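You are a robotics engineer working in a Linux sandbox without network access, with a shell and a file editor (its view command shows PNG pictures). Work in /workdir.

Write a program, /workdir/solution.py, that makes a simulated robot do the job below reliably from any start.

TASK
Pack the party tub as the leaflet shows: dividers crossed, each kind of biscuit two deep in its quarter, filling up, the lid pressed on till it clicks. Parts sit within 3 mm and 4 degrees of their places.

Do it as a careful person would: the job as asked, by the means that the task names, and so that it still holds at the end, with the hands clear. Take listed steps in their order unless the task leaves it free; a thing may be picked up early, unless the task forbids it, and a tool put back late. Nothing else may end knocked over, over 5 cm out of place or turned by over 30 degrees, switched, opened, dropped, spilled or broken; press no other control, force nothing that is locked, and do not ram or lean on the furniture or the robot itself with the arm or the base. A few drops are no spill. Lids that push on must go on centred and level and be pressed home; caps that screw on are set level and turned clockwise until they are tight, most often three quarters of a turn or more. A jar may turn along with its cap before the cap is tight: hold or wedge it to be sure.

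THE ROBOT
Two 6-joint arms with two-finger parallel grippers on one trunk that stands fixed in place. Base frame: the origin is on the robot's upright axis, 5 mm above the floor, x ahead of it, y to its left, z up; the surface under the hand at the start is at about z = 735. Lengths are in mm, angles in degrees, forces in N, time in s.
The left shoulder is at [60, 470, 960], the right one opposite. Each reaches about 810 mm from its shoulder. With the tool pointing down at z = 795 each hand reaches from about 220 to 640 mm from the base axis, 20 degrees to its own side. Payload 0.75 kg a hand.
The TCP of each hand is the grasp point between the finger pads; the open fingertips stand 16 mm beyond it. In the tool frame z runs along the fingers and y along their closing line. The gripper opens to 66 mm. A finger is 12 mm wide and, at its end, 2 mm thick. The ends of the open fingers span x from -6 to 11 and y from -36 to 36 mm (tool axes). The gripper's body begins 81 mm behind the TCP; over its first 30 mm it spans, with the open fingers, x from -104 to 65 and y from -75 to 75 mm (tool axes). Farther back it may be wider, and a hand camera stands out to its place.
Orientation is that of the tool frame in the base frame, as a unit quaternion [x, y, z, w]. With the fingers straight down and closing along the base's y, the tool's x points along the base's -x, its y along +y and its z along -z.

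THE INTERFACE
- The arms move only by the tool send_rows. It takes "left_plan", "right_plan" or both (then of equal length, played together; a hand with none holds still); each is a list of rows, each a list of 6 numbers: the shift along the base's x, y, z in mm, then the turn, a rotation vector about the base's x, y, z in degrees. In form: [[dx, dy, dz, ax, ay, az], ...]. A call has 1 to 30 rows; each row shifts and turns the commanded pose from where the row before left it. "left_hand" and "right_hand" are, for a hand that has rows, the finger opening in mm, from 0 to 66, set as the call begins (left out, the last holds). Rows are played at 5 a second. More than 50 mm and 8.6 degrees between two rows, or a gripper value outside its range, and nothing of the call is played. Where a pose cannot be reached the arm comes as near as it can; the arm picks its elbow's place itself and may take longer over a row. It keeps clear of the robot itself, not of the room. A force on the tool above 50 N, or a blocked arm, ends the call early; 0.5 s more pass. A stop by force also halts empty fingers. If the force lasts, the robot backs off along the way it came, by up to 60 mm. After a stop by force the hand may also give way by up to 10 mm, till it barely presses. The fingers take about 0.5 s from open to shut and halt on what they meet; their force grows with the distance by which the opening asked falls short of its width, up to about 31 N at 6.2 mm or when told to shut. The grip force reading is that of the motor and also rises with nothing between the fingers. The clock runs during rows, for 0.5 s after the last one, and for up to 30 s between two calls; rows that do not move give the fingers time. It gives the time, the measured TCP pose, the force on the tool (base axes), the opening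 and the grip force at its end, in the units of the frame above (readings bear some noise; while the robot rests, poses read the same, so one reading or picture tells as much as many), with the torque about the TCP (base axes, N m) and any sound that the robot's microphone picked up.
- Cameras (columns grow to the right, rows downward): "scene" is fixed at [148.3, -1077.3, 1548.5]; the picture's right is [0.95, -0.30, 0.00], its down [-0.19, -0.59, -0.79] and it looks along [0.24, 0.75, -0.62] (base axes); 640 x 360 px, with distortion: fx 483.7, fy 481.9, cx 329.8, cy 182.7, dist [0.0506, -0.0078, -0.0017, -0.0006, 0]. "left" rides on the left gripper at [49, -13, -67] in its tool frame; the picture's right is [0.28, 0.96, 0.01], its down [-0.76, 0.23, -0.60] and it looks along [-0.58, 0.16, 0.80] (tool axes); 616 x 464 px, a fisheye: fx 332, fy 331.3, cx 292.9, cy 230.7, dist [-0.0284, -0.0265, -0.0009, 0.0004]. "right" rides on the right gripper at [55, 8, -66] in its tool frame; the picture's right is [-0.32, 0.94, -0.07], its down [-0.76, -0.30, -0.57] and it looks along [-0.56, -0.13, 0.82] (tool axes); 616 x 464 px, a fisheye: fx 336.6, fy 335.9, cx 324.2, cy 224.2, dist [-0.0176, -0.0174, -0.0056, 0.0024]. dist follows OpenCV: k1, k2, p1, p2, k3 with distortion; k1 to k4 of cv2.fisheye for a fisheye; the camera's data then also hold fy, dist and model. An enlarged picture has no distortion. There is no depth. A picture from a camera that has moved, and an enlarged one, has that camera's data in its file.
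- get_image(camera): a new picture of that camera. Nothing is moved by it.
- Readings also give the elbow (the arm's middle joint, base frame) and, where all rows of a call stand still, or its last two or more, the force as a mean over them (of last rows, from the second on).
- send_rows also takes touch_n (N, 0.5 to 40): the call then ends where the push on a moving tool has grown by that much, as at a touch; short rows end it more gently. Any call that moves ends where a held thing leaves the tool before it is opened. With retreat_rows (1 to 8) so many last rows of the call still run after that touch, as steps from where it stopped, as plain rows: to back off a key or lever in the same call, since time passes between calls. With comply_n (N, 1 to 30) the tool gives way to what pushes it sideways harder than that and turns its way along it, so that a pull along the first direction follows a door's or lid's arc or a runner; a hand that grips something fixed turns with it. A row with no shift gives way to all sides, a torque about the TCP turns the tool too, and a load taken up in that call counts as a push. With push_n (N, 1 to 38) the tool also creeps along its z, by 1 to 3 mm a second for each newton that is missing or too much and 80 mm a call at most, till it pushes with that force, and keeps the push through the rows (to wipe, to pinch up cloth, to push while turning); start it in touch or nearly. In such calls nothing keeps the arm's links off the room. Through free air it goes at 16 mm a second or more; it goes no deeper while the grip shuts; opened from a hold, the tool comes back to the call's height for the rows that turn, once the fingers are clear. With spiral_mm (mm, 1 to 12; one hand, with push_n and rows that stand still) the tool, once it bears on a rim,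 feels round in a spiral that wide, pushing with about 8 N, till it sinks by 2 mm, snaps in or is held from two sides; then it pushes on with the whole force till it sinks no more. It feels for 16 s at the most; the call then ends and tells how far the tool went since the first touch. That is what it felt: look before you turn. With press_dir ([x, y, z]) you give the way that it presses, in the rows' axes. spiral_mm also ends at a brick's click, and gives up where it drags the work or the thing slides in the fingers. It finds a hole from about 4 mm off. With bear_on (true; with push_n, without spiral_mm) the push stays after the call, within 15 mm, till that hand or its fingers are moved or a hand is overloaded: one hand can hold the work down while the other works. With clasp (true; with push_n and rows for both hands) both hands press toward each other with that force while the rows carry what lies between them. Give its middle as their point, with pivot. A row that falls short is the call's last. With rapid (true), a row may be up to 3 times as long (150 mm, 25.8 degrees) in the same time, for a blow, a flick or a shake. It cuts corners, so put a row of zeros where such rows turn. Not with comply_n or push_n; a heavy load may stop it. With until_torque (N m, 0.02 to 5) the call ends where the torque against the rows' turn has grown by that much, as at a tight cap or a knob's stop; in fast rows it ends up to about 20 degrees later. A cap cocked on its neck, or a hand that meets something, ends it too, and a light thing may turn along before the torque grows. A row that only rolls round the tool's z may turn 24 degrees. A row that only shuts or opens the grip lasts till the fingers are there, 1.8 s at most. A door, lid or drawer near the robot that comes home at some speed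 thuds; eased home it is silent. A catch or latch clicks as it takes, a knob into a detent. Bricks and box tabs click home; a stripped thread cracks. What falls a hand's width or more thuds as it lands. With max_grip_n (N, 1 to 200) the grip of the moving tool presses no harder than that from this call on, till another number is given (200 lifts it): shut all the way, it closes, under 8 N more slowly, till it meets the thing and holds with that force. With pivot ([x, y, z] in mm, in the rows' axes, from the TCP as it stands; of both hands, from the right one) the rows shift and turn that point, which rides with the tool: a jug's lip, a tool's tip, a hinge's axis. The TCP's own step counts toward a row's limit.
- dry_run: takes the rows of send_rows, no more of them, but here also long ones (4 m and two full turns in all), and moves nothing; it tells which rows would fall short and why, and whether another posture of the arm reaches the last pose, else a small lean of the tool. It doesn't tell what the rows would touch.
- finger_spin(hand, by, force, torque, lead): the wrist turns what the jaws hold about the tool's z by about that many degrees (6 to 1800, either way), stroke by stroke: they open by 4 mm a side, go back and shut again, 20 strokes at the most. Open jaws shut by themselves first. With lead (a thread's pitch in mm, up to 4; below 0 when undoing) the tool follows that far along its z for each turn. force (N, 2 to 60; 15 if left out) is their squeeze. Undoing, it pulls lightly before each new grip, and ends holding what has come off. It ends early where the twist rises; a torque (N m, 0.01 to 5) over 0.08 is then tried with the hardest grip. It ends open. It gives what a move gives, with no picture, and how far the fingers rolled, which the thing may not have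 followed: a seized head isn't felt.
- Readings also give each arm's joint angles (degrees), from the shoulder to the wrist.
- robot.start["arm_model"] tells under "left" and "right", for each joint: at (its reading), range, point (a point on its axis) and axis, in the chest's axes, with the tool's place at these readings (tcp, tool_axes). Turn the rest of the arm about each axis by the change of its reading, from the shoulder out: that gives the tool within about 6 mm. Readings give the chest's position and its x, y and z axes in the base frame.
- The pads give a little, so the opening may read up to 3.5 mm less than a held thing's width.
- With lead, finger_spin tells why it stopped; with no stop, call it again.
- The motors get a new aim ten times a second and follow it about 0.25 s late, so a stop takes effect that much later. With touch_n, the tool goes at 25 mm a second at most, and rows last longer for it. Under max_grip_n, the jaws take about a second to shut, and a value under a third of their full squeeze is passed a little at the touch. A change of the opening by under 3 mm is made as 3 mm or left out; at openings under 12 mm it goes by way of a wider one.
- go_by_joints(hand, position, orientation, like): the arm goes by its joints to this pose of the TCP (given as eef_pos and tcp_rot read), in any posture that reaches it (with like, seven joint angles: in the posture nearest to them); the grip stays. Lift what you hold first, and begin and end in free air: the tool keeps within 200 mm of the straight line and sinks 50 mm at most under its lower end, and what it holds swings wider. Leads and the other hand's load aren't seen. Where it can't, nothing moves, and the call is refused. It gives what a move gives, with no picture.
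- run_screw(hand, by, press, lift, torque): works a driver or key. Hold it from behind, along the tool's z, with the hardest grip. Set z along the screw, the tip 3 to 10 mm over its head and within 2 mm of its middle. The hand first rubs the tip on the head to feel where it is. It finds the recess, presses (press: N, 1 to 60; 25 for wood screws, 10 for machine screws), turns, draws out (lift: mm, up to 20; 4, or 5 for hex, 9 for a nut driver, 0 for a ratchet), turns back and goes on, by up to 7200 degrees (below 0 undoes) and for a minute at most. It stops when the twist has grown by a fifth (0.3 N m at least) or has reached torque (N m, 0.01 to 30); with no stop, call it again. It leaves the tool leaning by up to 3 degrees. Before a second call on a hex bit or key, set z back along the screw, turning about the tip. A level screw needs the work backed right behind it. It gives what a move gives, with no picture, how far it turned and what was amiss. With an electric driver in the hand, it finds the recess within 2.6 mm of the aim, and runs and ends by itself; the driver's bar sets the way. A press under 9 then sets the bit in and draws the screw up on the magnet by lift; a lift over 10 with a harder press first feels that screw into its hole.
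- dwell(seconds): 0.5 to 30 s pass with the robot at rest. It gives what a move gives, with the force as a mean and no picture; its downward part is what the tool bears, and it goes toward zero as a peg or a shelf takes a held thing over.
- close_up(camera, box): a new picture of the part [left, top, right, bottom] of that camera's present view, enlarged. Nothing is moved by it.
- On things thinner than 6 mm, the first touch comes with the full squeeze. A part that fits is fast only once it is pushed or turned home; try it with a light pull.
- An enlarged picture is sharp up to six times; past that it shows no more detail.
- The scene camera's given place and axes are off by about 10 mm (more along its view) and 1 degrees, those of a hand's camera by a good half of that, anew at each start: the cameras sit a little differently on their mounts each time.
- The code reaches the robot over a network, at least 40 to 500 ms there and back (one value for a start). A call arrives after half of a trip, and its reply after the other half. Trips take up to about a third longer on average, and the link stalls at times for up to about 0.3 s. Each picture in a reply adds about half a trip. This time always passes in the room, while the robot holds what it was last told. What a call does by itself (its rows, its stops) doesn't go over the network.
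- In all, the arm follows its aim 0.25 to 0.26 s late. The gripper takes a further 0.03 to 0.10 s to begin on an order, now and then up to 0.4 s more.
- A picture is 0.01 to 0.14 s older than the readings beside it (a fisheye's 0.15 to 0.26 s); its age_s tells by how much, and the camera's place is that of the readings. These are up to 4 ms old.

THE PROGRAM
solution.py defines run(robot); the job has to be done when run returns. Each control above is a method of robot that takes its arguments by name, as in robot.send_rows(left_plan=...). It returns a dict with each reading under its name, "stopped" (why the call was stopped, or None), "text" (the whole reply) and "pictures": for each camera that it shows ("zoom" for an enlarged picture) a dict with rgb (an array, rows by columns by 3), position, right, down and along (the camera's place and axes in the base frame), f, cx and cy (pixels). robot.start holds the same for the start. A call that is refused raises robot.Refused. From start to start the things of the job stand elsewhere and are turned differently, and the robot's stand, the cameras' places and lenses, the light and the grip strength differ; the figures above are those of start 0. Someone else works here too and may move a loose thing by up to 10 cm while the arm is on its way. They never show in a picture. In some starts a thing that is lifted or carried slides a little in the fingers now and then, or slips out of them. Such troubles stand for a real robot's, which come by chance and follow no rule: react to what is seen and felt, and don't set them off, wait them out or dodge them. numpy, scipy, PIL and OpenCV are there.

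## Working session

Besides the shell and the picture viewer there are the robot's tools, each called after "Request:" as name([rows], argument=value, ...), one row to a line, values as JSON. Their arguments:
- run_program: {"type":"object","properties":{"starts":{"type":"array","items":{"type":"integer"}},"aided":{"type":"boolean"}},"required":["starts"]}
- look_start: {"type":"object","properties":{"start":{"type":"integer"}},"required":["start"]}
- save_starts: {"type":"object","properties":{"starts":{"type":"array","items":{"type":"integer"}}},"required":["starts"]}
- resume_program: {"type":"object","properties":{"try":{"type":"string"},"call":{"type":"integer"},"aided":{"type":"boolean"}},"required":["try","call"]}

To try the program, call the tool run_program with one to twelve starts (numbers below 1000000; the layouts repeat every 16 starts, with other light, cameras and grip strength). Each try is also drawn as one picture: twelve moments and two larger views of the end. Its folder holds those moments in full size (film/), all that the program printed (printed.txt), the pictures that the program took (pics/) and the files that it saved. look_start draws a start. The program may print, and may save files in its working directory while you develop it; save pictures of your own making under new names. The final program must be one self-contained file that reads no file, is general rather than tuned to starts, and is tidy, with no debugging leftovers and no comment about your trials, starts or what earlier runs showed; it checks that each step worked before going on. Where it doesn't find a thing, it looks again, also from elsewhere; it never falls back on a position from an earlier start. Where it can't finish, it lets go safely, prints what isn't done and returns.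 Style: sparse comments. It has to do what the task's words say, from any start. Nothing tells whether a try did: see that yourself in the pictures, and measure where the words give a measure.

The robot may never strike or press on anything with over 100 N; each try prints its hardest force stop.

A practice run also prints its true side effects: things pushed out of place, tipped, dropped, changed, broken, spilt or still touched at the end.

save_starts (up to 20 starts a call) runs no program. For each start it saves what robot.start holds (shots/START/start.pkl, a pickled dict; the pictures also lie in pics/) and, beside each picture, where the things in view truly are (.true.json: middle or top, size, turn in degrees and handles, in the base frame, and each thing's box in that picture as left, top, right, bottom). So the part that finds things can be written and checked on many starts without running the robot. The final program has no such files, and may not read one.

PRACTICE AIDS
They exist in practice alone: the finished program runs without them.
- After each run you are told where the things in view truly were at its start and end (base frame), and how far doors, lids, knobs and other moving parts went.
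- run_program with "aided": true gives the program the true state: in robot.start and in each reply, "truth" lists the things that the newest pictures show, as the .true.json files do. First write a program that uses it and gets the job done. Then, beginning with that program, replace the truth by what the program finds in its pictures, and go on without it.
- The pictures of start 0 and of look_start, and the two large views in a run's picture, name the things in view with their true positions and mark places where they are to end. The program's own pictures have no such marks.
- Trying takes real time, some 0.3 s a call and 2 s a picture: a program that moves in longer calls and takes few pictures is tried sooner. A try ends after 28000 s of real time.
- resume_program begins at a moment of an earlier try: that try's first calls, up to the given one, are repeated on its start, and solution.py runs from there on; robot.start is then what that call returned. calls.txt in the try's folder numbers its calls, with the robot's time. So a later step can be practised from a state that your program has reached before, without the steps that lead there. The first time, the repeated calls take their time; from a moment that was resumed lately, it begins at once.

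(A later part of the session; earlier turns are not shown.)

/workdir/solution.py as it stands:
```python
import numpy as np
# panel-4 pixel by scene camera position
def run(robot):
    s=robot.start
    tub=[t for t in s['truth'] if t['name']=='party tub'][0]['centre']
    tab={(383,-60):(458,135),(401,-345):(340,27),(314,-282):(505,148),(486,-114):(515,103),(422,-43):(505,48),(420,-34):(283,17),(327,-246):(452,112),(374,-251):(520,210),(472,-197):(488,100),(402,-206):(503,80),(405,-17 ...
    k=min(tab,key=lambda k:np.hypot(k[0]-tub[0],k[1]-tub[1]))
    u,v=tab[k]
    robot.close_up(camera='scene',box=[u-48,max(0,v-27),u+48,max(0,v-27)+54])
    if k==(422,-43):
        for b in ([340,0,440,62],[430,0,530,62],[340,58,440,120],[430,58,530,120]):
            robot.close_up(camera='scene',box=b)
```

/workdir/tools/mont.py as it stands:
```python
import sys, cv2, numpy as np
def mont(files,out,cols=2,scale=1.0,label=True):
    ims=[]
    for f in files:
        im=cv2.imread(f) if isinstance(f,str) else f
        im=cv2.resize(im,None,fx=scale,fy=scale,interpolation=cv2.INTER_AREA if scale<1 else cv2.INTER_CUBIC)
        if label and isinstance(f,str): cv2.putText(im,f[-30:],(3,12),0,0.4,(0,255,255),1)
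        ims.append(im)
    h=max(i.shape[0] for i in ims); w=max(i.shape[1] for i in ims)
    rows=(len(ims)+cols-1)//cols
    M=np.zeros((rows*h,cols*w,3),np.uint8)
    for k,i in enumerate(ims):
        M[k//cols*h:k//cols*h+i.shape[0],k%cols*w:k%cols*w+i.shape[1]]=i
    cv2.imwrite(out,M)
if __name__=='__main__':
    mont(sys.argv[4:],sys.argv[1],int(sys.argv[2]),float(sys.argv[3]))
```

Request:
run_program(starts=[0,1,2,3,4,5,7,8,9,10,11], aided=true)

```text
start 0: the program ran to its end; ended at 0 s after 1 calls; force stops 0; side effects: none; picture: runs/004_start0/film.png
truly, at the start (base frame, mm): party tub middle [383.0, -60.0, 757.0], turned -98.0 degrees; tub divider middle [326.0, -404.0, 759.0], turned -174.0 degrees; tub divider middle [347.0, -438.0, 759.0], turned -175.0 degrees; pandan biscuit middle [371.0, 67.0, 744.0], turned 18.0 degrees; pandan biscuit middle [302.0, 269.0, 744.0], turned -10.0 degrees; chocolate biscuit middle [391.0, 127.0, 744.0], turned 37.0 degrees; chocolate biscuit middle [326.0, 204.0, 744.0], turned -118.0 degrees; strawberry biscuit middle [306.0, 137.0, 744.0], turned 66.0 degrees; strawberry biscuit middle [378.0, 229.0, 744.0], turned 40.0 degrees; butter biscuit middle [385.0, 293.0, 744.0], turned 77.0 degrees; butter biscuit middle [313.0, 83.0, 744.0], turned -99.0 degrees; tub lid middle [305.0, -270.0, 758.0], turned -165.0 degrees; biscuit tray middle [346.0, 184.0, 739.0], turned -87.0 degrees; lower bearing block middle [356.0, 378.0, 743.0], turned -107.0 degrees; middle bearing block middle [486.0, 348.0, 754.0], turned -96.0 degrees; lower bearing block middle [441.0, 391.0, 743.0], turned -52.0 degrees
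truly, at the end (base frame, mm): party tub middle [383.0, -60.0, 757.0], turned -98.0 degrees; tub divider middle [326.0, -404.0, 759.0], turned -174.0 degrees; tub divider middle [347.0, -438.0, 759.0], turned -175.0 degrees; pandan biscuit middle [371.0, 67.0, 744.0], turned 18.0 degrees; pandan biscuit middle [302.0, 269.0, 744.0], turned -10.0 degrees; chocolate biscuit middle [391.0, 127.0, 744.0], turned 37.0 degrees; chocolate biscuit middle [326.0, 204.0, 744.0], turned -118.0 degrees; strawberry biscuit middle [306.0, 137.0, 744.0], turned 66.0 degrees; strawberry biscuit middle [378.0, 229.0, 744.0], turned 40.0 degrees; butter biscuit middle [385.0, 293.0, 744.0], turned 77.0 degrees; butter biscuit middle [313.0, 83.0, 744.0], turned -99.0 degrees; tub lid middle [305.0, -270.0, 758.0], turned -165.0 degrees; biscuit tray middle [346.0, 184.0, 739.0], turned -87.0 degrees; lower bearing block middle [356.0, 378.0, 743.0], turned -107.0 degrees; middle bearing block middle [486.0, 348.0, 754.0], turned -96.0 degrees; lower bearing block middle [441.0, 391.0, 743.0], turned -52.0 degrees

start 1: the program ran to its end; ended at 0 s after 1 calls; force stops 0; side effects: none; picture: runs/004_start1/film.png
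truly, at the start (base frame, mm): party tub middle [401.0, -345.0, 760.0], turned -95.0 degrees; tub divider middle [297.0, -692.0, 761.0], turned 157.0 degrees; tub divider middle [296.0, -741.0, 761.0], turned 157.0 degrees; pandan biscuit middle [369.0, 54.0, 745.0], turned -62.0 degrees; pandan biscuit middle [418.0, -16.0, 745.0], turned 78.0 degrees; chocolate biscuit middle [352.0, -188.0, 745.0], turned -126.0 degrees; chocolate biscuit middle [436.0, -118.0, 745.0], turned 88.0 degrees; strawberry biscuit middle [368.0, -119.0, 745.0], turned 99.0 degrees; strawberry biscuit middle [437.0, 56.0, 745.0], turned 148.0 degrees; butter biscuit middle [348.0, -25.0, 745.0], turned -80.0 degrees; butter biscuit middle [437.0, -181.0, 745.0], turned 164.0 degrees; tub lid middle [319.0, -558.0, 760.0], turned 2.0 degrees; biscuit tray middle [394.0, -69.0, 740.0], turned -90.0 degrees; lid board middle [326.0, -624.0, 746.0], turned -113.0 degrees; lower bearing block middle [542.0, 63.0, 745.0], turned -49.0 degrees; lower bearing block middle [561.0, 150.0, 745.0], turned -45.0 degrees
truly, at the end (base frame, mm): party tub middle [401.0, -345.0, 760.0], turned -95.0 degrees; tub divider middle [297.0, -692.0, 761.0], turned 157.0 degrees; tub divider middle [296.0, -741.0, 761.0], turned 157.0 degrees; pandan biscuit middle [369.0, 54.0, 745.0], turned -62.0 degrees; pandan biscuit middle [418.0, -16.0, 745.0], turned 78.0 degrees; chocolate biscuit middle [352.0, -188.0, 745.0], turned -126.0 degrees; chocolate biscuit middle [436.0, -118.0, 745.0], turned 88.0 degrees; strawberry biscuit middle [368.0, -119.0, 745.0], turned 99.0 degrees; strawberry biscuit middle [437.0, 56.0, 745.0], turned 148.0 degrees; butter biscuit middle [348.0, -25.0, 745.0], turned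 -80.0 degrees; butter biscuit middle [437.0, -181.0, 745.0], turned 164.0 degrees; tub lid middle [319.0, -558.0, 760.0], turned 2.0 degrees; biscuit tray middle [394.0, -69.0, 740.0], turned -90.0 degrees; lid board middle [326.0, -624.0, 746.0], turned -113.0 degrees; lower bearing block middle [542.0, 63.0, 745.0], turned -49.0 degrees; lower bearing block middle [561.0, 150.0, 745.0], turned -45.0 degrees

start 2: the program ran to its end; ended at 1 s after 1 calls; force stops 0; side effects: none; picture: runs/004_start2/film.png
truly, at the start (base frame, mm): party tub middle [314.0, -282.0, 756.0], turned -96.0 degrees; tub divider middle [251.0, -602.0, 758.0], turned 170.0 degrees; tub divider middle [228.0, -672.0, 758.0], turned 171.0 degrees; pandan biscuit middle [259.0, 87.0, 743.0], turned -112.0 degrees; pandan biscuit middle [286.0, 142.0, 743.0], turned -69.0 degrees; chocolate biscuit middle [300.0, 1.0, 743.0], turned -131.0 degrees; chocolate biscuit middle [261.0, -45.0, 743.0], turned -129.0 degrees; strawberry biscuit middle [242.0, 31.0, 743.0], turned 127.0 degrees; strawberry biscuit middle [313.0, 56.0, 743.0], turned -144.0 degrees; butter biscuit middle [353.0, 145.0, 743.0], turned 74.0 degrees; butter biscuit middle [199.0, -48.0, 743.0], turned 100.0 degrees; tub lid middle [252.0, -474.0, 757.0], turned -107.0 degrees; lower bearing block middle [417.0, 98.0, 742.0], turned -45.0 degrees; biscuit tray middle [271.0, 53.0, 738.0], turned -112.0 degrees; middle bearing block middle [501.0, 119.0, 755.0], turned -96.0 degrees; lid board middle [247.0, -549.0, 743.0], turned -99.0 degrees
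truly, at the end (base frame, mm): party tub middle [314.0, -282.0, 756.0], turned -96.0 degrees; tub divider middle [251.0, -602.0, 758.0], turned 170.0 degrees; tub divider middle [228.0, -672.0, 758.0], turned 171.0 degrees; pandan biscuit middle [259.0, 87.0, 743.0], turned -112.0 degrees; pandan biscuit middle [286.0, 142.0, 743.0], turned -69.0 degrees; chocolate biscuit middle [300.0, 1.0, 743.0], turned -131.0 degrees; chocolate biscuit middle [261.0, -45.0, 743.0], turned -129.0 degrees; strawberry biscuit middle [242.0, 31.0, 743.0], turned 127.0 degrees; strawberry biscuit middle [313.0, 56.0, 743.0], turned -144.0 degrees; butter biscuit middle [353.0, 145.0, 743.0], turned 74.0 degrees; butter biscuit middle [199.0, -48.0, 743.0], turned 100.0 degrees; tub lid middle [252.0, -474.0, 757.0], turned -107.0 degrees; lower bearing block middle [417.0, 98.0, 742.0], turned -45.0 degrees; biscuit tray middle [271.0, 53.0, 738.0], turned -112.0 degrees; middle bearing block middle [501.0, 119.0, 755.0], turned -96.0 degrees; lid board middle [247.0, -549.0, 743.0], turned -99.0 degrees

start 3: the program ran to its end; ended at 0 s after 1 calls; force stops 0; side effects: none; picture: runs/004_start3/film.png
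truly, at the start (base frame, mm): party tub middle [486.0, -114.0, 769.0], turned -84.0 degrees; tub divider middle [628.0, -431.0, 771.0], turned -163.0 degrees; tub divider middle [663.0, -467.0, 771.0], turned -136.0 degrees; chocolate biscuit middle [433.0, 33.0, 757.0], turned 94.0 degrees; chocolate biscuit middle [332.0, 154.0, 757.0], turned -49.0 degrees; pandan biscuit middle [431.0, 150.0, 757.0], turned 166.0 degrees; pandan biscuit middle [410.0, 84.0, 757.0], turned -93.0 degrees; strawberry biscuit middle [399.0, 249.0, 757.0], turned -66.0 degrees; strawberry biscuit middle [347.0, 101.0, 757.0], turned -86.0 degrees; butter biscuit middle [334.0, 217.0, 757.0], turned 6.0 degrees; butter biscuit middle [341.0, 6.0, 757.0], turned -169.0 degrees; tub lid middle [577.0, -302.0, 770.0], turned -21.0 degrees; biscuit tray middle [382.0, 133.0, 752.0], turned -84.0 degrees; lower bearing block middle [508.0, 288.0, 757.0], turned -56.0 degrees; lower bearing block middle [461.0, 365.0, 757.0], turned -35.0 degrees; middle bearing block middle [620.0, 282.0, 769.0], turned -16.0 degrees
truly, at the end (base frame, mm): party tub middle [486.0, -114.0, 769.0], turned -84.0 degrees; tub divider middle [628.0, -431.0, 771.0], turned -163.0 degrees; tub divider middle [663.0, -467.0, 771.0], turned -136.0 degrees; chocolate biscuit middle [433.0, 33.0, 757.0], turned 94.0 degrees; chocolate biscuit middle [332.0, 154.0, 757.0], turned -49.0 degrees; pandan biscuit middle [431.0, 150.0, 757.0], turned 166.0 degrees; pandan biscuit middle [410.0, 84.0, 757.0], turned -93.0 degrees; strawberry biscuit middle [399.0, 249.0, 757.0], turned -66.0 degrees; strawberry biscuit middle [347.0, 101.0, 757.0], turned -86.0 degrees; butter biscuit middle [334.0, 217.0, 757.0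], turned 6.0 degrees; butter biscuit middle [341.0, 6.0, 757.0], turned -169.0 degrees; tub lid middle [577.0, -302.0, 770.0], turned -21.0 degrees; biscuit tray middle [382.0, 133.0, 752.0], turned -84.0 degrees; lower bearing block middle [508.0, 288.0, 757.0], turned -56.0 degrees; lower bearing block middle [461.0, 365.0, 757.0], turned -35.0 degrees; middle bearing block middle [620.0, 282.0, 769.0], turned -16.0 degrees

start 4: the program ran to its end; ended at 2 s after 5 calls; force stops 0; side effects: none; picture: runs/004_start4/film.png
truly, at the start (base frame, mm): party tub middle [422.0, -43.0, 761.0], turned -99.0 degrees; tub divider middle [411.0, -379.0, 763.0], turned -166.0 degrees; tub divider middle [423.0, -417.0, 763.0], turned -168.0 degrees; chocolate biscuit middle [423.0, 273.0, 749.0], turned -60.0 degrees; chocolate biscuit middle [352.0, 113.0, 749.0], turned -87.0 degrees; pandan biscuit middle [360.0, 262.0, 749.0], turned -174.0 degrees; pandan biscuit middle [435.0, 133.0, 749.0], turned -25.0 degrees; strawberry biscuit middle [354.0, 178.0, 749.0], turned 18.0 degrees; strawberry biscuit middle [459.0, 323.0, 749.0], turned 61.0 degrees; butter biscuit middle [426.0, 186.0, 749.0], turned 48.0 degrees; butter biscuit middle [365.0, 317.0, 749.0], turned -104.0 degrees; tub lid middle [388.0, -271.0, 762.0], turned 23.0 degrees; lower bearing block middle [475.0, 448.0, 748.0], turned -47.0 degrees; lower bearing block middle [543.0, 363.0, 748.0], turned -88.0 degrees; middle bearing block middle [569.0, 430.0, 760.0], turned -115.0 degrees; middle bearing block middle [597.0, 328.0, 760.0], turned -55.0 degrees
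truly, at the end (base frame, mm): party tub middle [422.0, -43.0, 761.0], turned -99.0 degrees; tub divider middle [411.0, -379.0, 763.0], turned -166.0 degrees; tub divider middle [423.0, -417.0, 763.0], turned -168.0 degrees; chocolate biscuit middle [423.0, 273.0, 749.0], turned -60.0 degrees; chocolate biscuit middle [352.0, 113.0, 749.0], turned -87.0 degrees; pandan biscuit middle [360.0, 262.0, 749.0], turned -174.0 degrees; pandan biscuit middle [435.0, 133.0, 749.0], turned -25.0 degrees; strawberry biscuit middle [354.0, 178.0, 749.0], turned 18.0 degrees; strawberry biscuit middle [459.0, 323.0, 749.0], turned 61.0 degrees; butter biscuit middle [426.0, 186.0, 749.0], turned 48.0 degrees; butter biscuit middle [365.0, 317.0, 749.0], turned -104.0 degrees; tub lid middle [388.0, -271.0, 762.0], turned 23.0 degrees; lower bearing block middle [475.0, 448.0, 748.0], turned -47.0 degrees; lower bearing block middle [543.0, 363.0, 748.0], turned -88.0 degrees; middle bearing block middle [569.0, 430.0, 760.0], turned -115.0 degrees; middle bearing block middle [597.0, 328.0, 760.0], turned -55.0 degrees

start 5: the program ran to its end; ended at 0 s after 1 calls; force stops 0; side effects: none; picture: runs/004_start5/film.png
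truly, at the start (base frame, mm): party tub middle [420.0, -34.0, 763.0], turned -67.0 degrees; tub divider middle [434.0, -371.0, 764.0], turned -173.0 degrees; tub divider middle [434.0, -406.0, 764.0], turned -167.0 degrees; pandan biscuit middle [316.0, 181.0, 750.0], turned -135.0 degrees; pandan biscuit middle [292.0, 311.0, 750.0], turned 0.0 degrees; chocolate biscuit middle [249.0, 150.0, 750.0], turned -97.0 degrees; chocolate biscuit middle [319.0, 115.0, 750.0], turned -175.0 degrees; strawberry biscuit middle [233.0, 303.0, 750.0], turned -80.0 degrees; strawberry biscuit middle [309.0, 250.0, 750.0], turned -175.0 degrees; butter biscuit middle [263.0, 99.0, 750.0], turned 115.0 degrees; butter biscuit middle [247.0, 220.0, 750.0], turned 111.0 degrees; tub lid middle [439.0, -258.0, 763.0], turned -80.0 degrees; biscuit tray middle [281.0, 198.0, 746.0], turned -82.0 degrees; middle bearing block middle [471.0, 316.0, 762.0], turned -137.0 degrees; lower bearing block middle [395.0, 375.0, 750.0], turned -31.0 degrees; lid board middle [427.0, -306.0, 750.0], turned -83.0 degrees
truly, at the end (base frame, mm): party tub middle [420.0, -34.0, 763.0], turned -67.0 degrees; tub divider middle [434.0, -371.0, 764.0], turned -173.0 degrees; tub divider middle [434.0, -406.0, 764.0], turned -167.0 degrees; pandan biscuit middle [316.0, 181.0, 750.0], turned -135.0 degrees; pandan biscuit middle [292.0, 311.0, 750.0], turned 0.0 degrees; chocolate biscuit middle [249.0, 150.0, 750.0], turned -97.0 degrees; chocolate biscuit middle [319.0, 115.0, 750.0], turned -175.0 degrees; strawberry biscuit middle [233.0, 303.0, 750.0], turned -80.0 degrees; strawberry biscuit middle [309.0, 250.0, 750.0], turned -175.0 degrees; butter biscuit middle [263.0, 99.0, 750.0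], turned 115.0 degrees; butter biscuit middle [247.0, 220.0, 750.0], turned 111.0 degrees; tub lid middle [439.0, -258.0, 763.0], turned -80.0 degrees; biscuit tray middle [281.0, 198.0, 746.0], turned -82.0 degrees; middle bearing block middle [471.0, 316.0, 762.0], turned -137.0 degrees; lower bearing block middle [395.0, 375.0, 750.0], turned -31.0 degrees; lid board middle [427.0, -306.0, 750.0], turned -83.0 degrees

start 7: the program ran to its end; ended at 0 s after 1 calls; force stops 0; side effects: none; picture: runs/004_start7/film.png
truly, at the start (base frame, mm): party tub middle [374.0, -251.0, 769.0], turned -99.0 degrees; tub divider middle [292.0, -584.0, 770.0], turned 180.0 degrees; tub divider middle [301.0, -615.0, 770.0], turned 172.0 degrees; pandan biscuit middle [314.0, 183.0, 756.0], turned -94.0 degrees; pandan biscuit middle [366.0, 27.0, 756.0], turned 0.0 degrees; chocolate biscuit middle [302.0, -23.0, 756.0], turned 72.0 degrees; chocolate biscuit middle [304.0, 127.0, 756.0], turned 37.0 degrees; strawberry biscuit middle [302.0, 36.0, 756.0], turned 152.0 degrees; strawberry biscuit middle [379.0, -41.0, 756.0], turned -111.0 degrees; butter biscuit middle [363.0, 202.0, 756.0], turned 7.0 degrees; butter biscuit middle [388.0, 87.0, 756.0], turned 157.0 degrees; tub lid middle [292.0, -463.0, 769.0], turned -161.0 degrees; biscuit tray middle [335.0, 72.0, 752.0], turned -90.0 degrees; lower bearing block middle [410.0, 283.0, 756.0], turned -80.0 degrees; lower bearing block middle [484.0, 176.0, 756.0], turned -102.0 degrees; middle bearing block middle [543.0, 129.0, 768.0], turned -116.0 degrees
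truly, at the end (base frame, mm): party tub middle [374.0, -251.0, 769.0], turned -99.0 degrees; tub divider middle [292.0, -584.0, 770.0], turned 180.0 degrees; tub divider middle [301.0, -615.0, 770.0], turned 172.0 degrees; pandan biscuit middle [314.0, 183.0, 756.0], turned -94.0 degrees; pandan biscuit middle [366.0, 27.0, 756.0], turned 0.0 degrees; chocolate biscuit middle [302.0, -23.0, 756.0], turned 72.0 degrees; chocolate biscuit middle [304.0, 127.0, 756.0], turned 37.0 degrees; strawberry biscuit middle [302.0, 36.0, 756.0], turned 152.0 degrees; strawberry biscuit middle [379.0, -41.0, 756.0], turned -111.0 degrees; butter biscuit middle [363.0, 202.0, 756.0], turned 7.0 degrees; butter biscuit middle [388.0, 87.0, 756.0], turned 157.0 degrees; tub lid middle [292.0, -463.0, 769.0], turned -161.0 degrees; biscuit tray middle [335.0, 72.0, 752.0], turned -90.0 degrees; lower bearing block middle [410.0, 283.0, 756.0], turned -80.0 degrees; lower bearing block middle [484.0, 176.0, 756.0], turned -102.0 degrees; middle bearing block middle [543.0, 129.0, 768.0], turned -116.0 degrees

start 8: the program ran to its end; ended at 0 s after 1 calls; force stops 0; side effects: none; picture: runs/004_start8/film.png
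truly, at the start (base frame, mm): party tub middle [472.0, -197.0, 766.0], turned -73.0 degrees; tub divider middle [499.0, -559.0, 767.0], turned 158.0 degrees; tub divider middle [494.0, -627.0, 767.0], turned -178.0 degrees; pandan biscuit middle [355.0, -45.0, 752.0], turned -145.0 degrees; pandan biscuit middle [404.0, 99.0, 752.0], turned -150.0 degrees; chocolate biscuit middle [329.0, 151.0, 752.0], turned -147.0 degrees; chocolate biscuit middle [415.0, 190.0, 752.0], turned 60.0 degrees; strawberry biscuit middle [339.0, 88.0, 752.0], turned 22.0 degrees; strawberry biscuit middle [335.0, 17.0, 752.0], turned 159.0 degrees; butter biscuit middle [425.0, 45.0, 752.0], turned -148.0 degrees; butter biscuit middle [421.0, -45.0, 752.0], turned 81.0 degrees; tub lid middle [477.0, -420.0, 766.0], turned 97.0 degrees; biscuit tray middle [387.0, 68.0, 746.0], turned -86.0 degrees; lower bearing block middle [515.0, 206.0, 750.0], turned -60.0 degrees; lower bearing block middle [496.0, 262.0, 750.0], turned -95.0 degrees; middle bearing block middle [580.0, 178.0, 762.0], turned -49.0 degrees
truly, at the end (base frame, mm): party tub middle [472.0, -197.0, 766.0], turned -73.0 degrees; tub divider middle [499.0, -559.0, 767.0], turned 158.0 degrees; tub divider middle [494.0, -627.0, 767.0], turned -178.0 degrees; pandan biscuit middle [355.0, -45.0, 752.0], turned -145.0 degrees; pandan biscuit middle [404.0, 99.0, 752.0], turned -150.0 degrees; chocolate biscuit middle [329.0, 151.0, 752.0], turned -147.0 degrees; chocolate biscuit middle [415.0, 190.0, 752.0], turned 60.0 degrees; strawberry biscuit middle [339.0, 88.0, 752.0], turned 22.0 degrees; strawberry biscuit middle [335.0, 17.0, 752.0], turned 159.0 degrees; butter biscuit middle [425.0, 45.0, 752.0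], turned -148.0 degrees; butter biscuit middle [421.0, -45.0, 752.0], turned 81.0 degrees; tub lid middle [477.0, -420.0, 766.0], turned 97.0 degrees; biscuit tray middle [387.0, 68.0, 746.0], turned -86.0 degrees; lower bearing block middle [515.0, 206.0, 750.0], turned -60.0 degrees; lower bearing block middle [496.0, 262.0, 750.0], turned -95.0 degrees; middle bearing block middle [580.0, 178.0, 762.0], turned -49.0 degrees

start 9: the program ran to its end; ended at 1 s after 1 calls; force stops 0; side effects: none; picture: runs/004_start9/film.png
truly, at the start (base frame, mm): party tub middle [402.0, -206.0, 764.0], turned -97.0 degrees; tub divider middle [371.0, -567.0, 766.0], turned 152.0 degrees; tub divider middle [324.0, -623.0, 766.0], turned 147.0 degrees; pandan biscuit middle [329.0, 52.0, 751.0], turned 169.0 degrees; pandan biscuit middle [407.0, 26.0, 751.0], turned -172.0 degrees; chocolate biscuit middle [412.0, 161.0, 751.0], turned -118.0 degrees; chocolate biscuit middle [391.0, 99.0, 751.0], turned -76.0 degrees; strawberry biscuit middle [315.0, -16.0, 751.0], turned -77.0 degrees; strawberry biscuit middle [390.0, -29.0, 751.0], turned -101.0 degrees; butter biscuit middle [351.0, 171.0, 751.0], turned -87.0 degrees; butter biscuit middle [338.0, 115.0, 751.0], turned 59.0 degrees; tub lid middle [405.0, -463.0, 765.0], turned -25.0 degrees; biscuit tray middle [364.0, 70.0, 746.0], turned -97.0 degrees; middle bearing block middle [577.0, 158.0, 761.0], turned -87.0 degrees; lower bearing block middle [542.0, 215.0, 750.0], turned -114.0 degrees; lower bearing block middle [519.0, 293.0, 750.0], turned -41.0 degrees
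truly, at the end (base frame, mm): party tub middle [402.0, -206.0, 764.0], turned -97.0 degrees; tub divider middle [371.0, -567.0, 766.0], turned 152.0 degrees; tub divider middle [324.0, -623.0, 766.0], turned 147.0 degrees; pandan biscuit middle [329.0, 52.0, 751.0], turned 169.0 degrees; pandan biscuit middle [407.0, 26.0, 751.0], turned -172.0 degrees; chocolate biscuit middle [412.0, 161.0, 751.0], turned -118.0 degrees; chocolate biscuit middle [391.0, 99.0, 751.0], turned -76.0 degrees; strawberry biscuit middle [315.0, -16.0, 751.0], turned -77.0 degrees; strawberry biscuit middle [390.0, -29.0, 751.0], turned -101.0 degrees; butter biscuit middle [351.0, 171.0, 751.0], turned -87.0 degrees; butter biscuit middle [338.0, 115.0, 751.0], turned 59.0 degrees; tub lid middle [405.0, -463.0, 765.0], turned -25.0 degrees; biscuit tray middle [364.0, 70.0, 746.0], turned -97.0 degrees; middle bearing block middle [577.0, 158.0, 761.0], turned -87.0 degrees; lower bearing block middle [542.0, 215.0, 750.0], turned -114.0 degrees; lower bearing block middle [519.0, 293.0, 750.0], turned -41.0 degrees

start 10: the program ran to its end; ended at 0 s after 1 calls; force stops 0; side effects: none; picture: runs/004_start10/film.png
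truly, at the start (base frame, mm): party tub middle [405.0, -177.0, 767.0], turned -68.0 degrees; tub divider middle [460.0, -527.0, 768.0], turned -173.0 degrees; tub divider middle [467.0, -584.0, 768.0], turned 164.0 degrees; chocolate biscuit middle [280.0, 111.0, 753.0], turned -124.0 degrees; chocolate biscuit middle [374.0, -3.0, 753.0], turned -167.0 degrees; pandan biscuit middle [266.0, 195.0, 753.0], turned -110.0 degrees; pandan biscuit middle [311.0, -30.0, 753.0], turned -75.0 degrees; strawberry biscuit middle [354.0, 109.0, 753.0], turned 92.0 degrees; strawberry biscuit middle [300.0, 41.0, 753.0], turned 76.0 degrees; butter biscuit middle [346.0, 188.0, 753.0], turned -106.0 degrees; butter biscuit middle [365.0, 51.0, 753.0], turned -74.0 degrees; tub lid middle [426.0, -407.0, 767.0], turned -80.0 degrees; lower bearing block middle [433.0, 232.0, 751.0], turned -122.0 degrees; biscuit tray middle [318.0, 83.0, 748.0], turned -82.0 degrees; middle bearing block middle [518.0, 249.0, 763.0], turned -80.0 degrees; middle bearing block middle [507.0, 315.0, 763.0], turned -39.0 degrees
truly, at the end (base frame, mm): party tub middle [405.0, -177.0, 767.0], turned -68.0 degrees; tub divider middle [460.0, -527.0, 768.0], turned -173.0 degrees; tub divider middle [467.0, -584.0, 768.0], turned 164.0 degrees; chocolate biscuit middle [280.0, 111.0, 753.0], turned -124.0 degrees; chocolate biscuit middle [374.0, -3.0, 753.0], turned -167.0 degrees; pandan biscuit middle [266.0, 195.0, 753.0], turned -110.0 degrees; pandan biscuit middle [311.0, -30.0, 753.0], turned -75.0 degrees; strawberry biscuit middle [354.0, 109.0, 753.0], turned 92.0 degrees; strawberry biscuit middle [300.0, 41.0, 753.0], turned 76.0 degrees; butter biscuit middle [346.0, 188.0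, 753.0], turned -106.0 degrees; butter biscuit middle [365.0, 51.0, 753.0], turned -74.0 degrees; tub lid middle [426.0, -407.0, 767.0], turned -80.0 degrees; lower bearing block middle [433.0, 232.0, 751.0], turned -122.0 degrees; biscuit tray middle [318.0, 83.0, 748.0], turned -82.0 degrees; middle bearing block middle [518.0, 249.0, 763.0], turned -80.0 degrees; middle bearing block middle [507.0, 315.0, 763.0], turned -39.0 degrees

start 11: the program ran to its end; ended at 0 s after 1 calls; force stops 0; side effects: none; picture: runs/004_start11/film.png
truly, at the start (base frame, mm): party tub middle [352.0, -269.0, 760.0], turned 170.0 degrees; tub divider middle [315.0, -572.0, 762.0], turned 176.0 degrees; tub divider middle [303.0, -637.0, 762.0], turned 175.0 degrees; chocolate biscuit middle [322.0, 149.0, 747.0], turned -97.0 degrees; chocolate biscuit middle [409.0, 38.0, 747.0], turned -176.0 degrees; pandan biscuit middle [422.0, 129.0, 747.0], turned -43.0 degrees; pandan biscuit middle [374.0, -83.0, 747.0], turned 98.0 degrees; strawberry biscuit middle [295.0, -66.0, 747.0], turned -103.0 degrees; strawberry biscuit middle [344.0, 62.0, 747.0], turned 175.0 degrees; butter biscuit middle [327.0, -14.0, 747.0], turned 142.0 degrees; butter biscuit middle [383.0, -9.0, 747.0], turned 35.0 degrees; tub lid middle [326.0, -450.0, 761.0], turned 84.0 degrees; biscuit tray middle [355.0, 31.0, 742.0], turned -102.0 degrees; lid board middle [314.0, -516.0, 747.0], turned -95.0 degrees; lower bearing block middle [537.0, 198.0, 746.0], turned -79.0 degrees; middle bearing block middle [599.0, 92.0, 757.0], turned -109.0 degrees
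truly, at the end (base frame, mm): party tub middle [352.0, -269.0, 760.0], turned 170.0 degrees; tub divider middle [315.0, -572.0, 762.0], turned 176.0 degrees; tub divider middle [303.0, -637.0, 762.0], turned 175.0 degrees; chocolate biscuit middle [322.0, 149.0, 747.0], turned -97.0 degrees; chocolate biscuit middle [409.0, 38.0, 747.0], turned -176.0 degrees; pandan biscuit middle [422.0, 129.0, 747.0], turned -43.0 degrees; pandan biscuit middle [374.0, -83.0, 747.0], turned 98.0 degrees; strawberry biscuit middle [295.0, -66.0, 747.0], turned -103.0 degrees; strawberry biscuit middle [344.0, 62.0, 747.0], turned 175.0 degrees; butter biscuit middle [327.0, -14.0, 747.0], turned 142.0 degrees; butter biscuit middle [383.0, -9.0, 747.0], turned 35.0 degrees; tub lid middle [326.0, -450.0, 761.0], turned 84.0 degrees; biscuit tray middle [355.0, 31.0, 742.0], turned -102.0 degrees; lid board middle [314.0, -516.0, 747.0], turned -95.0 degrees; lower bearing block middle [537.0, 198.0, 746.0], turned -79.0 degrees; middle bearing block middle [599.0, 92.0, 757.0], turned -109.0 degrees
```

```bash
cd /workdir; python3 tools/mont.py view/a.png 3 0.8 runs/004_start*/pics/001_zoom.png;  python3 tools/mont.py view/b.png 2 1 runs/004_start4/pics/00[2-5]_zoom.png
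```

```text
(no output)
```

View /workdir/view/a.png

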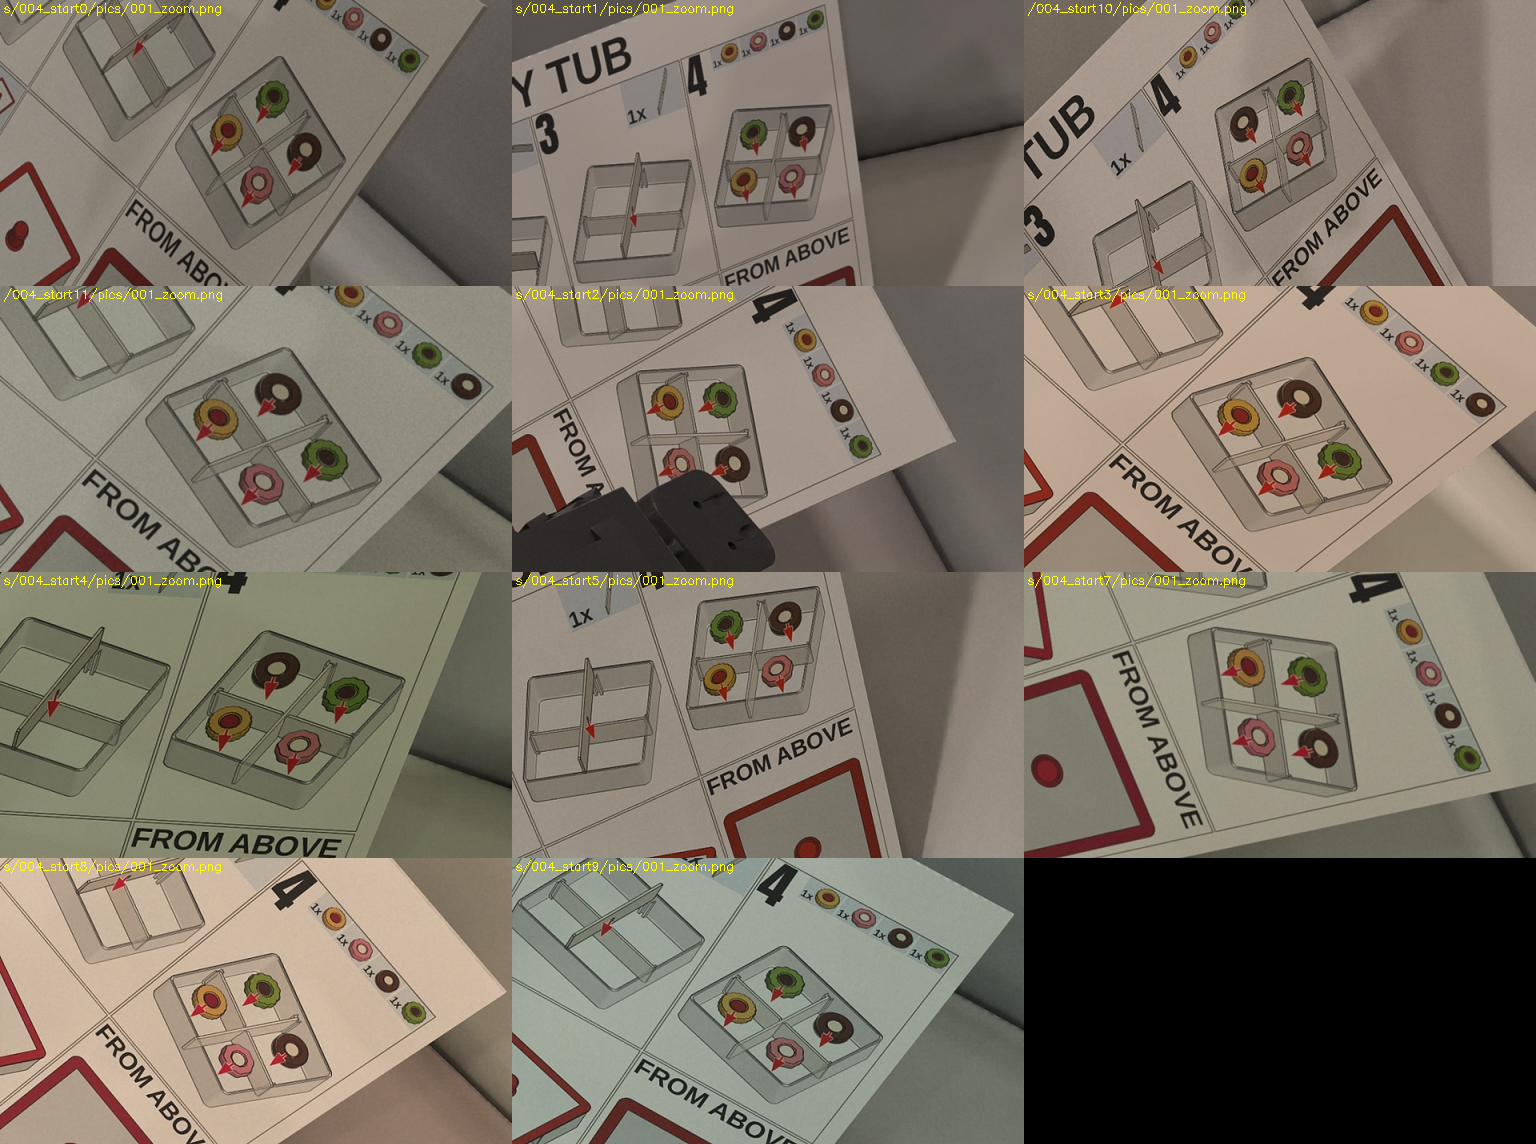

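View /workdir/view/b.png

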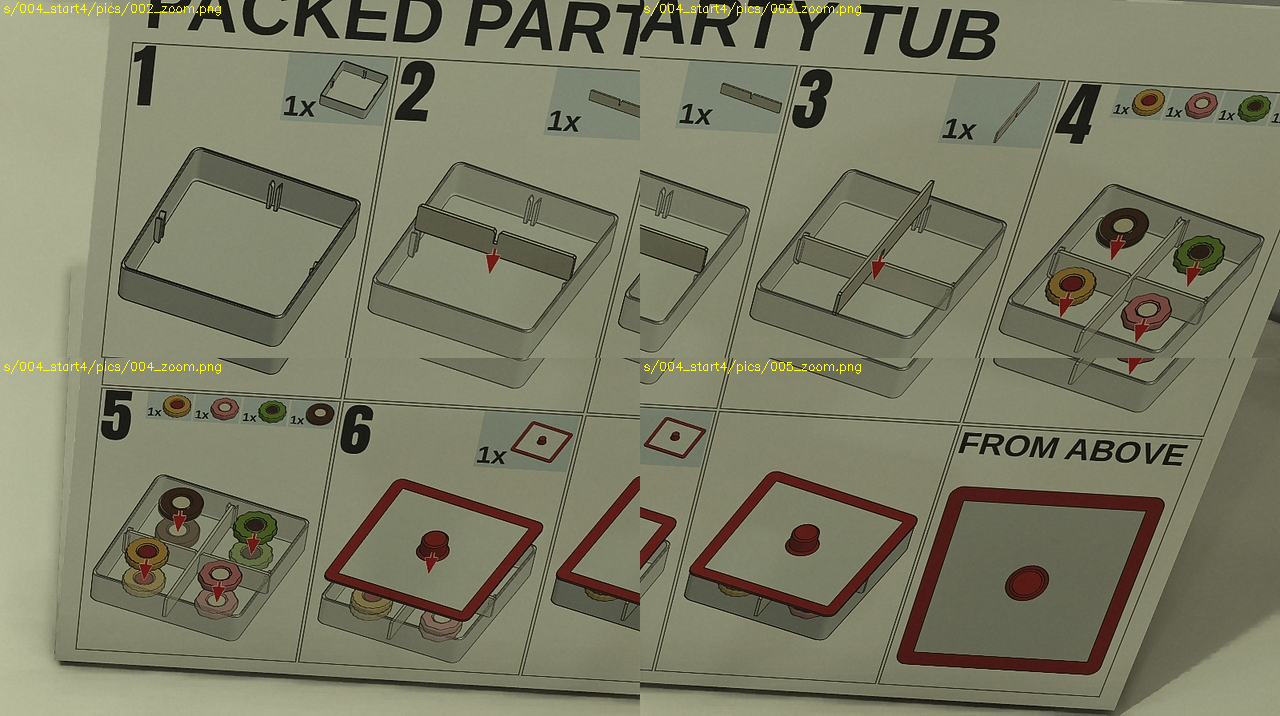

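```bash
cd /workdir; mkdir -p dev; cat > dev/base.py <<'E'
import numpy as np, cv2, pickle, time
from scipy.spatial.transform import Rotation as Rot
DOWN=np.diag([-1.,1.,-1.])
def rz(a): return Rot.from_euler('z',a,degrees=True).as_matrix()
def ry(a): return Rot.from_euler('y',a,degrees=True).as_matrix()
def rx(a): return Rot.from_euler('x',a,degrees=True).as_matrix()
def rv(R): return Rot.from_matrix(R).as_rotvec(degrees=True)
def rm(v): return Rot.from_rotvec(v,degrees=True).as_matrix()
def tool(yaw,pitch=0): return rz(yaw)@ry(-pitch)@DOWN
class Dev:
    def __init__(s,robot):
        s.r=robot; s.last=robot.start; s.log=[]; s.n=0
        s.cmd={h:s.pose(h) for h in('left','right')}
        s.truth=robot.start.get('truth')
    def thing(s,name,k=0): return [t for t in s.truth if t['name']==name][k]
    def pose(s,h): return np.array(s.last[h+'_eef_pos']),Rot.from_quat(s.last[h+'_tcp_rot']).as_matrix()
    def rows(s,h,rows,**k):
        s.last=s.r.send_rows(**{h+'_plan':[list(map(float,r)) for r in rows]},**k); s.n+=1
        p,R=s.cmd[h]
        for r in rows: p=p+r[:3]; R=rm(r[3:])@R
        s.cmd[h]=(p,R)
        s.log.append(('rows',s.n,h,s.cmd[h],{a:b for a,b in s.last.items() if a not in('pictures','truth','text')}))
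        if s.last['stopped']: print('STOP',s.n,s.last['stopped'])
        return s.last
    def go(s,h,p,R,step=25,still=0,**k):
        p0,R0=s.cmd[h]; d=np.r_[np.array(p)-p0,rv(R@R0.T)]
        n=int(max(1,np.ceil(np.linalg.norm(d[:3])/step),np.ceil(np.linalg.norm(d[3:])/7)))
        rows=[d/n]*n+[np.zeros(6)]*still
        for i in range(0,len(rows),30): s.rows(h,rows[i:i+30],**k)
    def err(s,h):
        p,R=s.pose(h); return np.round(np.r_[p-s.cmd[h][0],rv(R@s.cmd[h][1].T)],2)
    def pic(s,cam,box=None,tag=''):
        r=s.r.get_image(camera=cam) if box is None else s.r.close_up(camera=cam,box=[int(b) for b in box]); s.n+=1
        p=list(r['pictures'].values())[0]
        s.log.append(('pic',s.n,cam,tag,{a:b for a,b in p.items() if a!='rgb'},{a:b for a,b in s.last.items() if a not in('pictures','truth','text','arm_model')},r.get('truth')))
        return p
    def save(s): pickle.dump(s.log,open('log.pkl','wb'))
E
cat > dev/e1.py <<'E'
def run(robot):
    d=Dev(robot); h='right'
    tub=d.thing('party tub'); c=np.array(tub['centre']); z0=tub['foot_top_z'][0]; yaw=(tub['yaw']+45)%90-45
    for hh,pit in ((200,-25),(150,0),(100,0),(70,0)):
        d.go(h,[c[0],c[1],z0+hh],tool(yaw,pit),still=2); print(hh,d.err(h),d.last[h+'_force']); d.pic(h)
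    d.pic(h,[0,0,616,464]); d.pic(h,[108,0,508,400]); d.pic(h,[250,100,450,300])
    for k in range(3):
        d.rows(h,[np.zeros(6)]*2); print('still',d.err(h))
    for ax in range(3):
        for sgn in (1,-1):
            for k in range(5):
                r=np.zeros(6); r[ax]=sgn
                p0=d.pose(h)[0]
                d.rows(h,[r,r*0]); print(ax,sgn,np.round(d.pose(h)[0]-p0,1),d.err(h),d.last[h+'_force'])
    d.go(h,[c[0],c[1],z0+100],tool(yaw+90),still=2); print(d.err(h)); d.pic(h)
    t=d.thing('tub lid'); c=np.array(t['centre'])
    d.go(h,[c[0],c[1],z0+120],tool(0),still=2); print(d.err(h)); d.pic(h)
    t=d.thing('tub divider'); c=np.array(t['centre'])
    d.go(h,[c[0],c[1],z0+120],tool(5),still=2); print(d.err(h)); d.pic(h)
    d.go(h,[c[0],c[1]-60,z0+120],tool(95),still=2); print(d.err(h)); d.pic(h)
    d.save()
E
cat dev/base.py dev/e1.py > solution.py
```

```text
(no output)
```

Request:
run_program(starts=[0], aided=true)

```text
start 0: the program ran to its end; ended at 55 s after 52 calls; force stops 0; side effects: none; picture: runs/005_start0/film.png
truly, at the start (base frame, mm): party tub middle [383.0, -60.0, 757.0], turned -98.0 degrees; tub divider middle [326.0, -404.0, 759.0], turned -174.0 degrees; tub divider middle [347.0, -438.0, 759.0], turned -175.0 degrees; pandan biscuit middle [371.0, 67.0, 744.0], turned 18.0 degrees; pandan biscuit middle [302.0, 269.0, 744.0], turned -10.0 degrees; chocolate biscuit middle [391.0, 127.0, 744.0], turned 37.0 degrees; chocolate biscuit middle [326.0, 204.0, 744.0], turned -118.0 degrees; strawberry biscuit middle [306.0, 137.0, 744.0], turned 66.0 degrees; strawberry biscuit middle [378.0, 229.0, 744.0], turned 40.0 degrees; butter biscuit middle [385.0, 293.0, 744.0], turned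 77.0 degrees; butter biscuit middle [313.0, 83.0, 744.0], turned -99.0 degrees; tub lid middle [305.0, -270.0, 758.0], turned -165.0 degrees; biscuit tray middle [346.0, 184.0, 739.0], turned -87.0 degrees; lower bearing block middle [356.0, 378.0, 743.0], turned -107.0 degrees; middle bearing block middle [486.0, 348.0, 754.0], turned -96.0 degrees; lower bearing block middle [441.0, 391.0, 743.0], turned -52.0 degrees
truly, at the end (base frame, mm): party tub middle [383.0, -60.0, 757.0], turned -98.0 degrees; tub divider middle [326.0, -404.0, 759.0], turned -174.0 degrees; tub divider middle [347.0, -438.0, 759.0], turned -175.0 degrees; pandan biscuit middle [371.0, 67.0, 744.0], turned 18.0 degrees; pandan biscuit middle [302.0, 269.0, 744.0], turned -10.0 degrees; chocolate biscuit middle [391.0, 127.0, 744.0], turned 37.0 degrees; chocolate biscuit middle [326.0, 204.0, 744.0], turned -118.0 degrees; strawberry biscuit middle [306.0, 137.0, 744.0], turned 66.0 degrees; strawberry biscuit middle [378.0, 229.0, 744.0], turned 40.0 degrees; butter biscuit middle [385.0, 293.0, 744.0], turned 77.0 degrees; butter biscuit middle [313.0, 83.0, 744.0], turned -99.0 degrees; tub lid middle [305.0, -270.0, 758.0], turned -165.0 degrees; lid board middle [319.0, -337.0, 744.0], turned -84.0 degrees; biscuit tray middle [346.0, 184.0, 739.0], turned -87.0 degrees; lower bearing block middle [356.0, 378.0, 743.0], turned -107.0 degrees; middle bearing block middle [486.0, 348.0, 754.0], turned -96.0 degrees
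2   7.6   0.65 -0.51  0.09]
still [ 0.1  -0.2   7.6   0.65 -0.51  0.09]
still [ 0.1  -0.2   7.6   0.65 -0.51  0.09]
0 1 [-0.4 -0.3 -1.5] [-1.3  -0.5   6.1   0.55 -0.38  0.09] [1.0, 0.3, 5.1]
0 1 [0.  0.1 0. ] [-2.3  -0.4   6.1   0.55 -0.38  0.09] [1.9, 0.9, 4.3]
0 1 [ 0.  -0.6 -1.4] [-3.3  -1.    4.7   0.44 -0.26 -0.02] [-4.0, -5.1, 3.1]
0 1 [ 0.   0.  -0.1] [-4.3  -1.    4.6   0.44 -0.26 -0.02] [-3.6, -4.7, 2.2]
0 1 [ 0.7 -1.2 -1.7] [-4.6  -2.2   2.9   0.22 -0.13 -0.02] [-9.7, -11.7, 2.1]
0 -1 [0. 0. 0.] [-3.6  -2.2   2.9   0.22 -0.13 -0.02] [-1.8, -2.3, 2.7]
0 -1 [0.1 0.1 0. ] [-2.5  -2.1   2.9   0.22 -0.13 -0.02] [3.5, 2.8, 4.0]
0 -1 [0. 0. 0.] [-1.5  -2.1   2.9   0.22 -0.13 -0.02] [2.8, 3.0, 2.1]
0 -1 [-0.3  0.2 -0.2] [-0.8  -1.9   2.7   0.33 -0.14 -0.02] [3.8, 3.6, 2.7]
0 -1 [-1.  -1.1 -1.6] [-0.8  -3.    1.1   0.23 -0.02 -0.02] [5.1, 5.1, 1.3]
1 1 [-0.7  0.6  0. ] [-1.5  -3.4   1.1   0.22 -0.13  0.09] [0.9, 1.0, 2.3]
1 1 [-1.   0.6 -0.1] [-2.5  -3.8   1.    0.22 -0.13  0.09] [-4.7, -7.6, 0.9]
1 1 [-0.2  0.1  0. ] [-2.7  -4.7   1.    0.22 -0.13  0.09] [-7.4, -10.1, 0.8]
1 1 [0.5 1.2 1. ] [-2.2  -4.5   2.    0.22 -0.13  0.09] [-9.5, -13.7, 1.7]
1 1 [0.3 1.7 1. ] [-1.9  -3.8   3.    0.33 -0.25  0.09] [-9.7, -14.1, 1.3]
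1 -1 [0. 0. 0.] [-1.9  -2.8   3.    0.33 -0.25  0.09] [-7.7, -10.2, 0.8]
1 -1 [0.  0.1 0. ] [-1.9  -1.7   3.    0.33 -0.25  0.09] [-1.5, -1.1, 2.6]
1 -1 [0. 0. 0.] [-1.9  -0.7   3.    0.33 -0.25  0.09] [3.2, 4.8, 3.0]
1 -1 [-1.4 -1.6 -2. ] [-3.3  -1.3   1.    0.11 -0.01  0.09] [5.4, 6.2, 2.2]
1 -1 [-0.4 -1.  -1. ] [-3.7  -1.3   0.    0.   -0.   -0.02] [3.8, 6.3, 1.7]
2 1 [0.1 0.  0. ] [-3.6  -1.3  -1.    0.11 -0.01 -0.02] [4.5, 6.2, 1.2]
2 1 [0. 0. 0.] [-3.6  -1.3  -2.    0.11 -0.01 -0.02] [3.9, 5.8, 0.9]
2 1 [0. 0. 0.] [-3.6  -1.3  -3.    0.11 -0.01 -0.02] [3.1, 4.5, -1.0]
2 1 [-0.1 -0.1  0. ] [-3.7  -1.4  -4.    0.01  0.11 -0.02] [1.9, 4.5, -0.8]
2 1 [-0.2 -0.3  0. ] [-3.9  -1.7  -5.   -0.11  0.12 -0.02] [2.9, 5.9, -1.8]
2 -1 [-0.2 -0.1 -0.2] [-4.1  -1.8  -4.2  -0.11  0.12 -0.02] [5.9, 8.7, -0.4]
2 -1 [ 0.  -0.1  0.2] [-4.1  -1.9  -3.   -0.11  0.12 -0.02] [1.4, 2.3, -2.0]
2 -1 [0. 0. 0.] [-4.1  -1.9  -2.   -0.11  0.12 -0.02] [2.4, 4.9, 1.1]
2 -1 [0.2 0.2 0. ] [-3.9  -1.7  -1.   -0.11  0.12 -0.02] [3.9, 4.7, 1.9]
2 -1 [0. 0. 0.] [-3.9  -1.7   0.   -0.11  0.12 -0.02] [3.6, 5.0, 1.5]
[ -6.5   -7.7  -17.8   -1.5    2.95  -0.11]
[-4.   -0.4   1.6  -0.34  0.57  0.23]
[-3.7   0.7   2.6   0.65  0.83 -0.07]
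[-3.1   1.4   3.8   0.7   2.46 -0.22]
```

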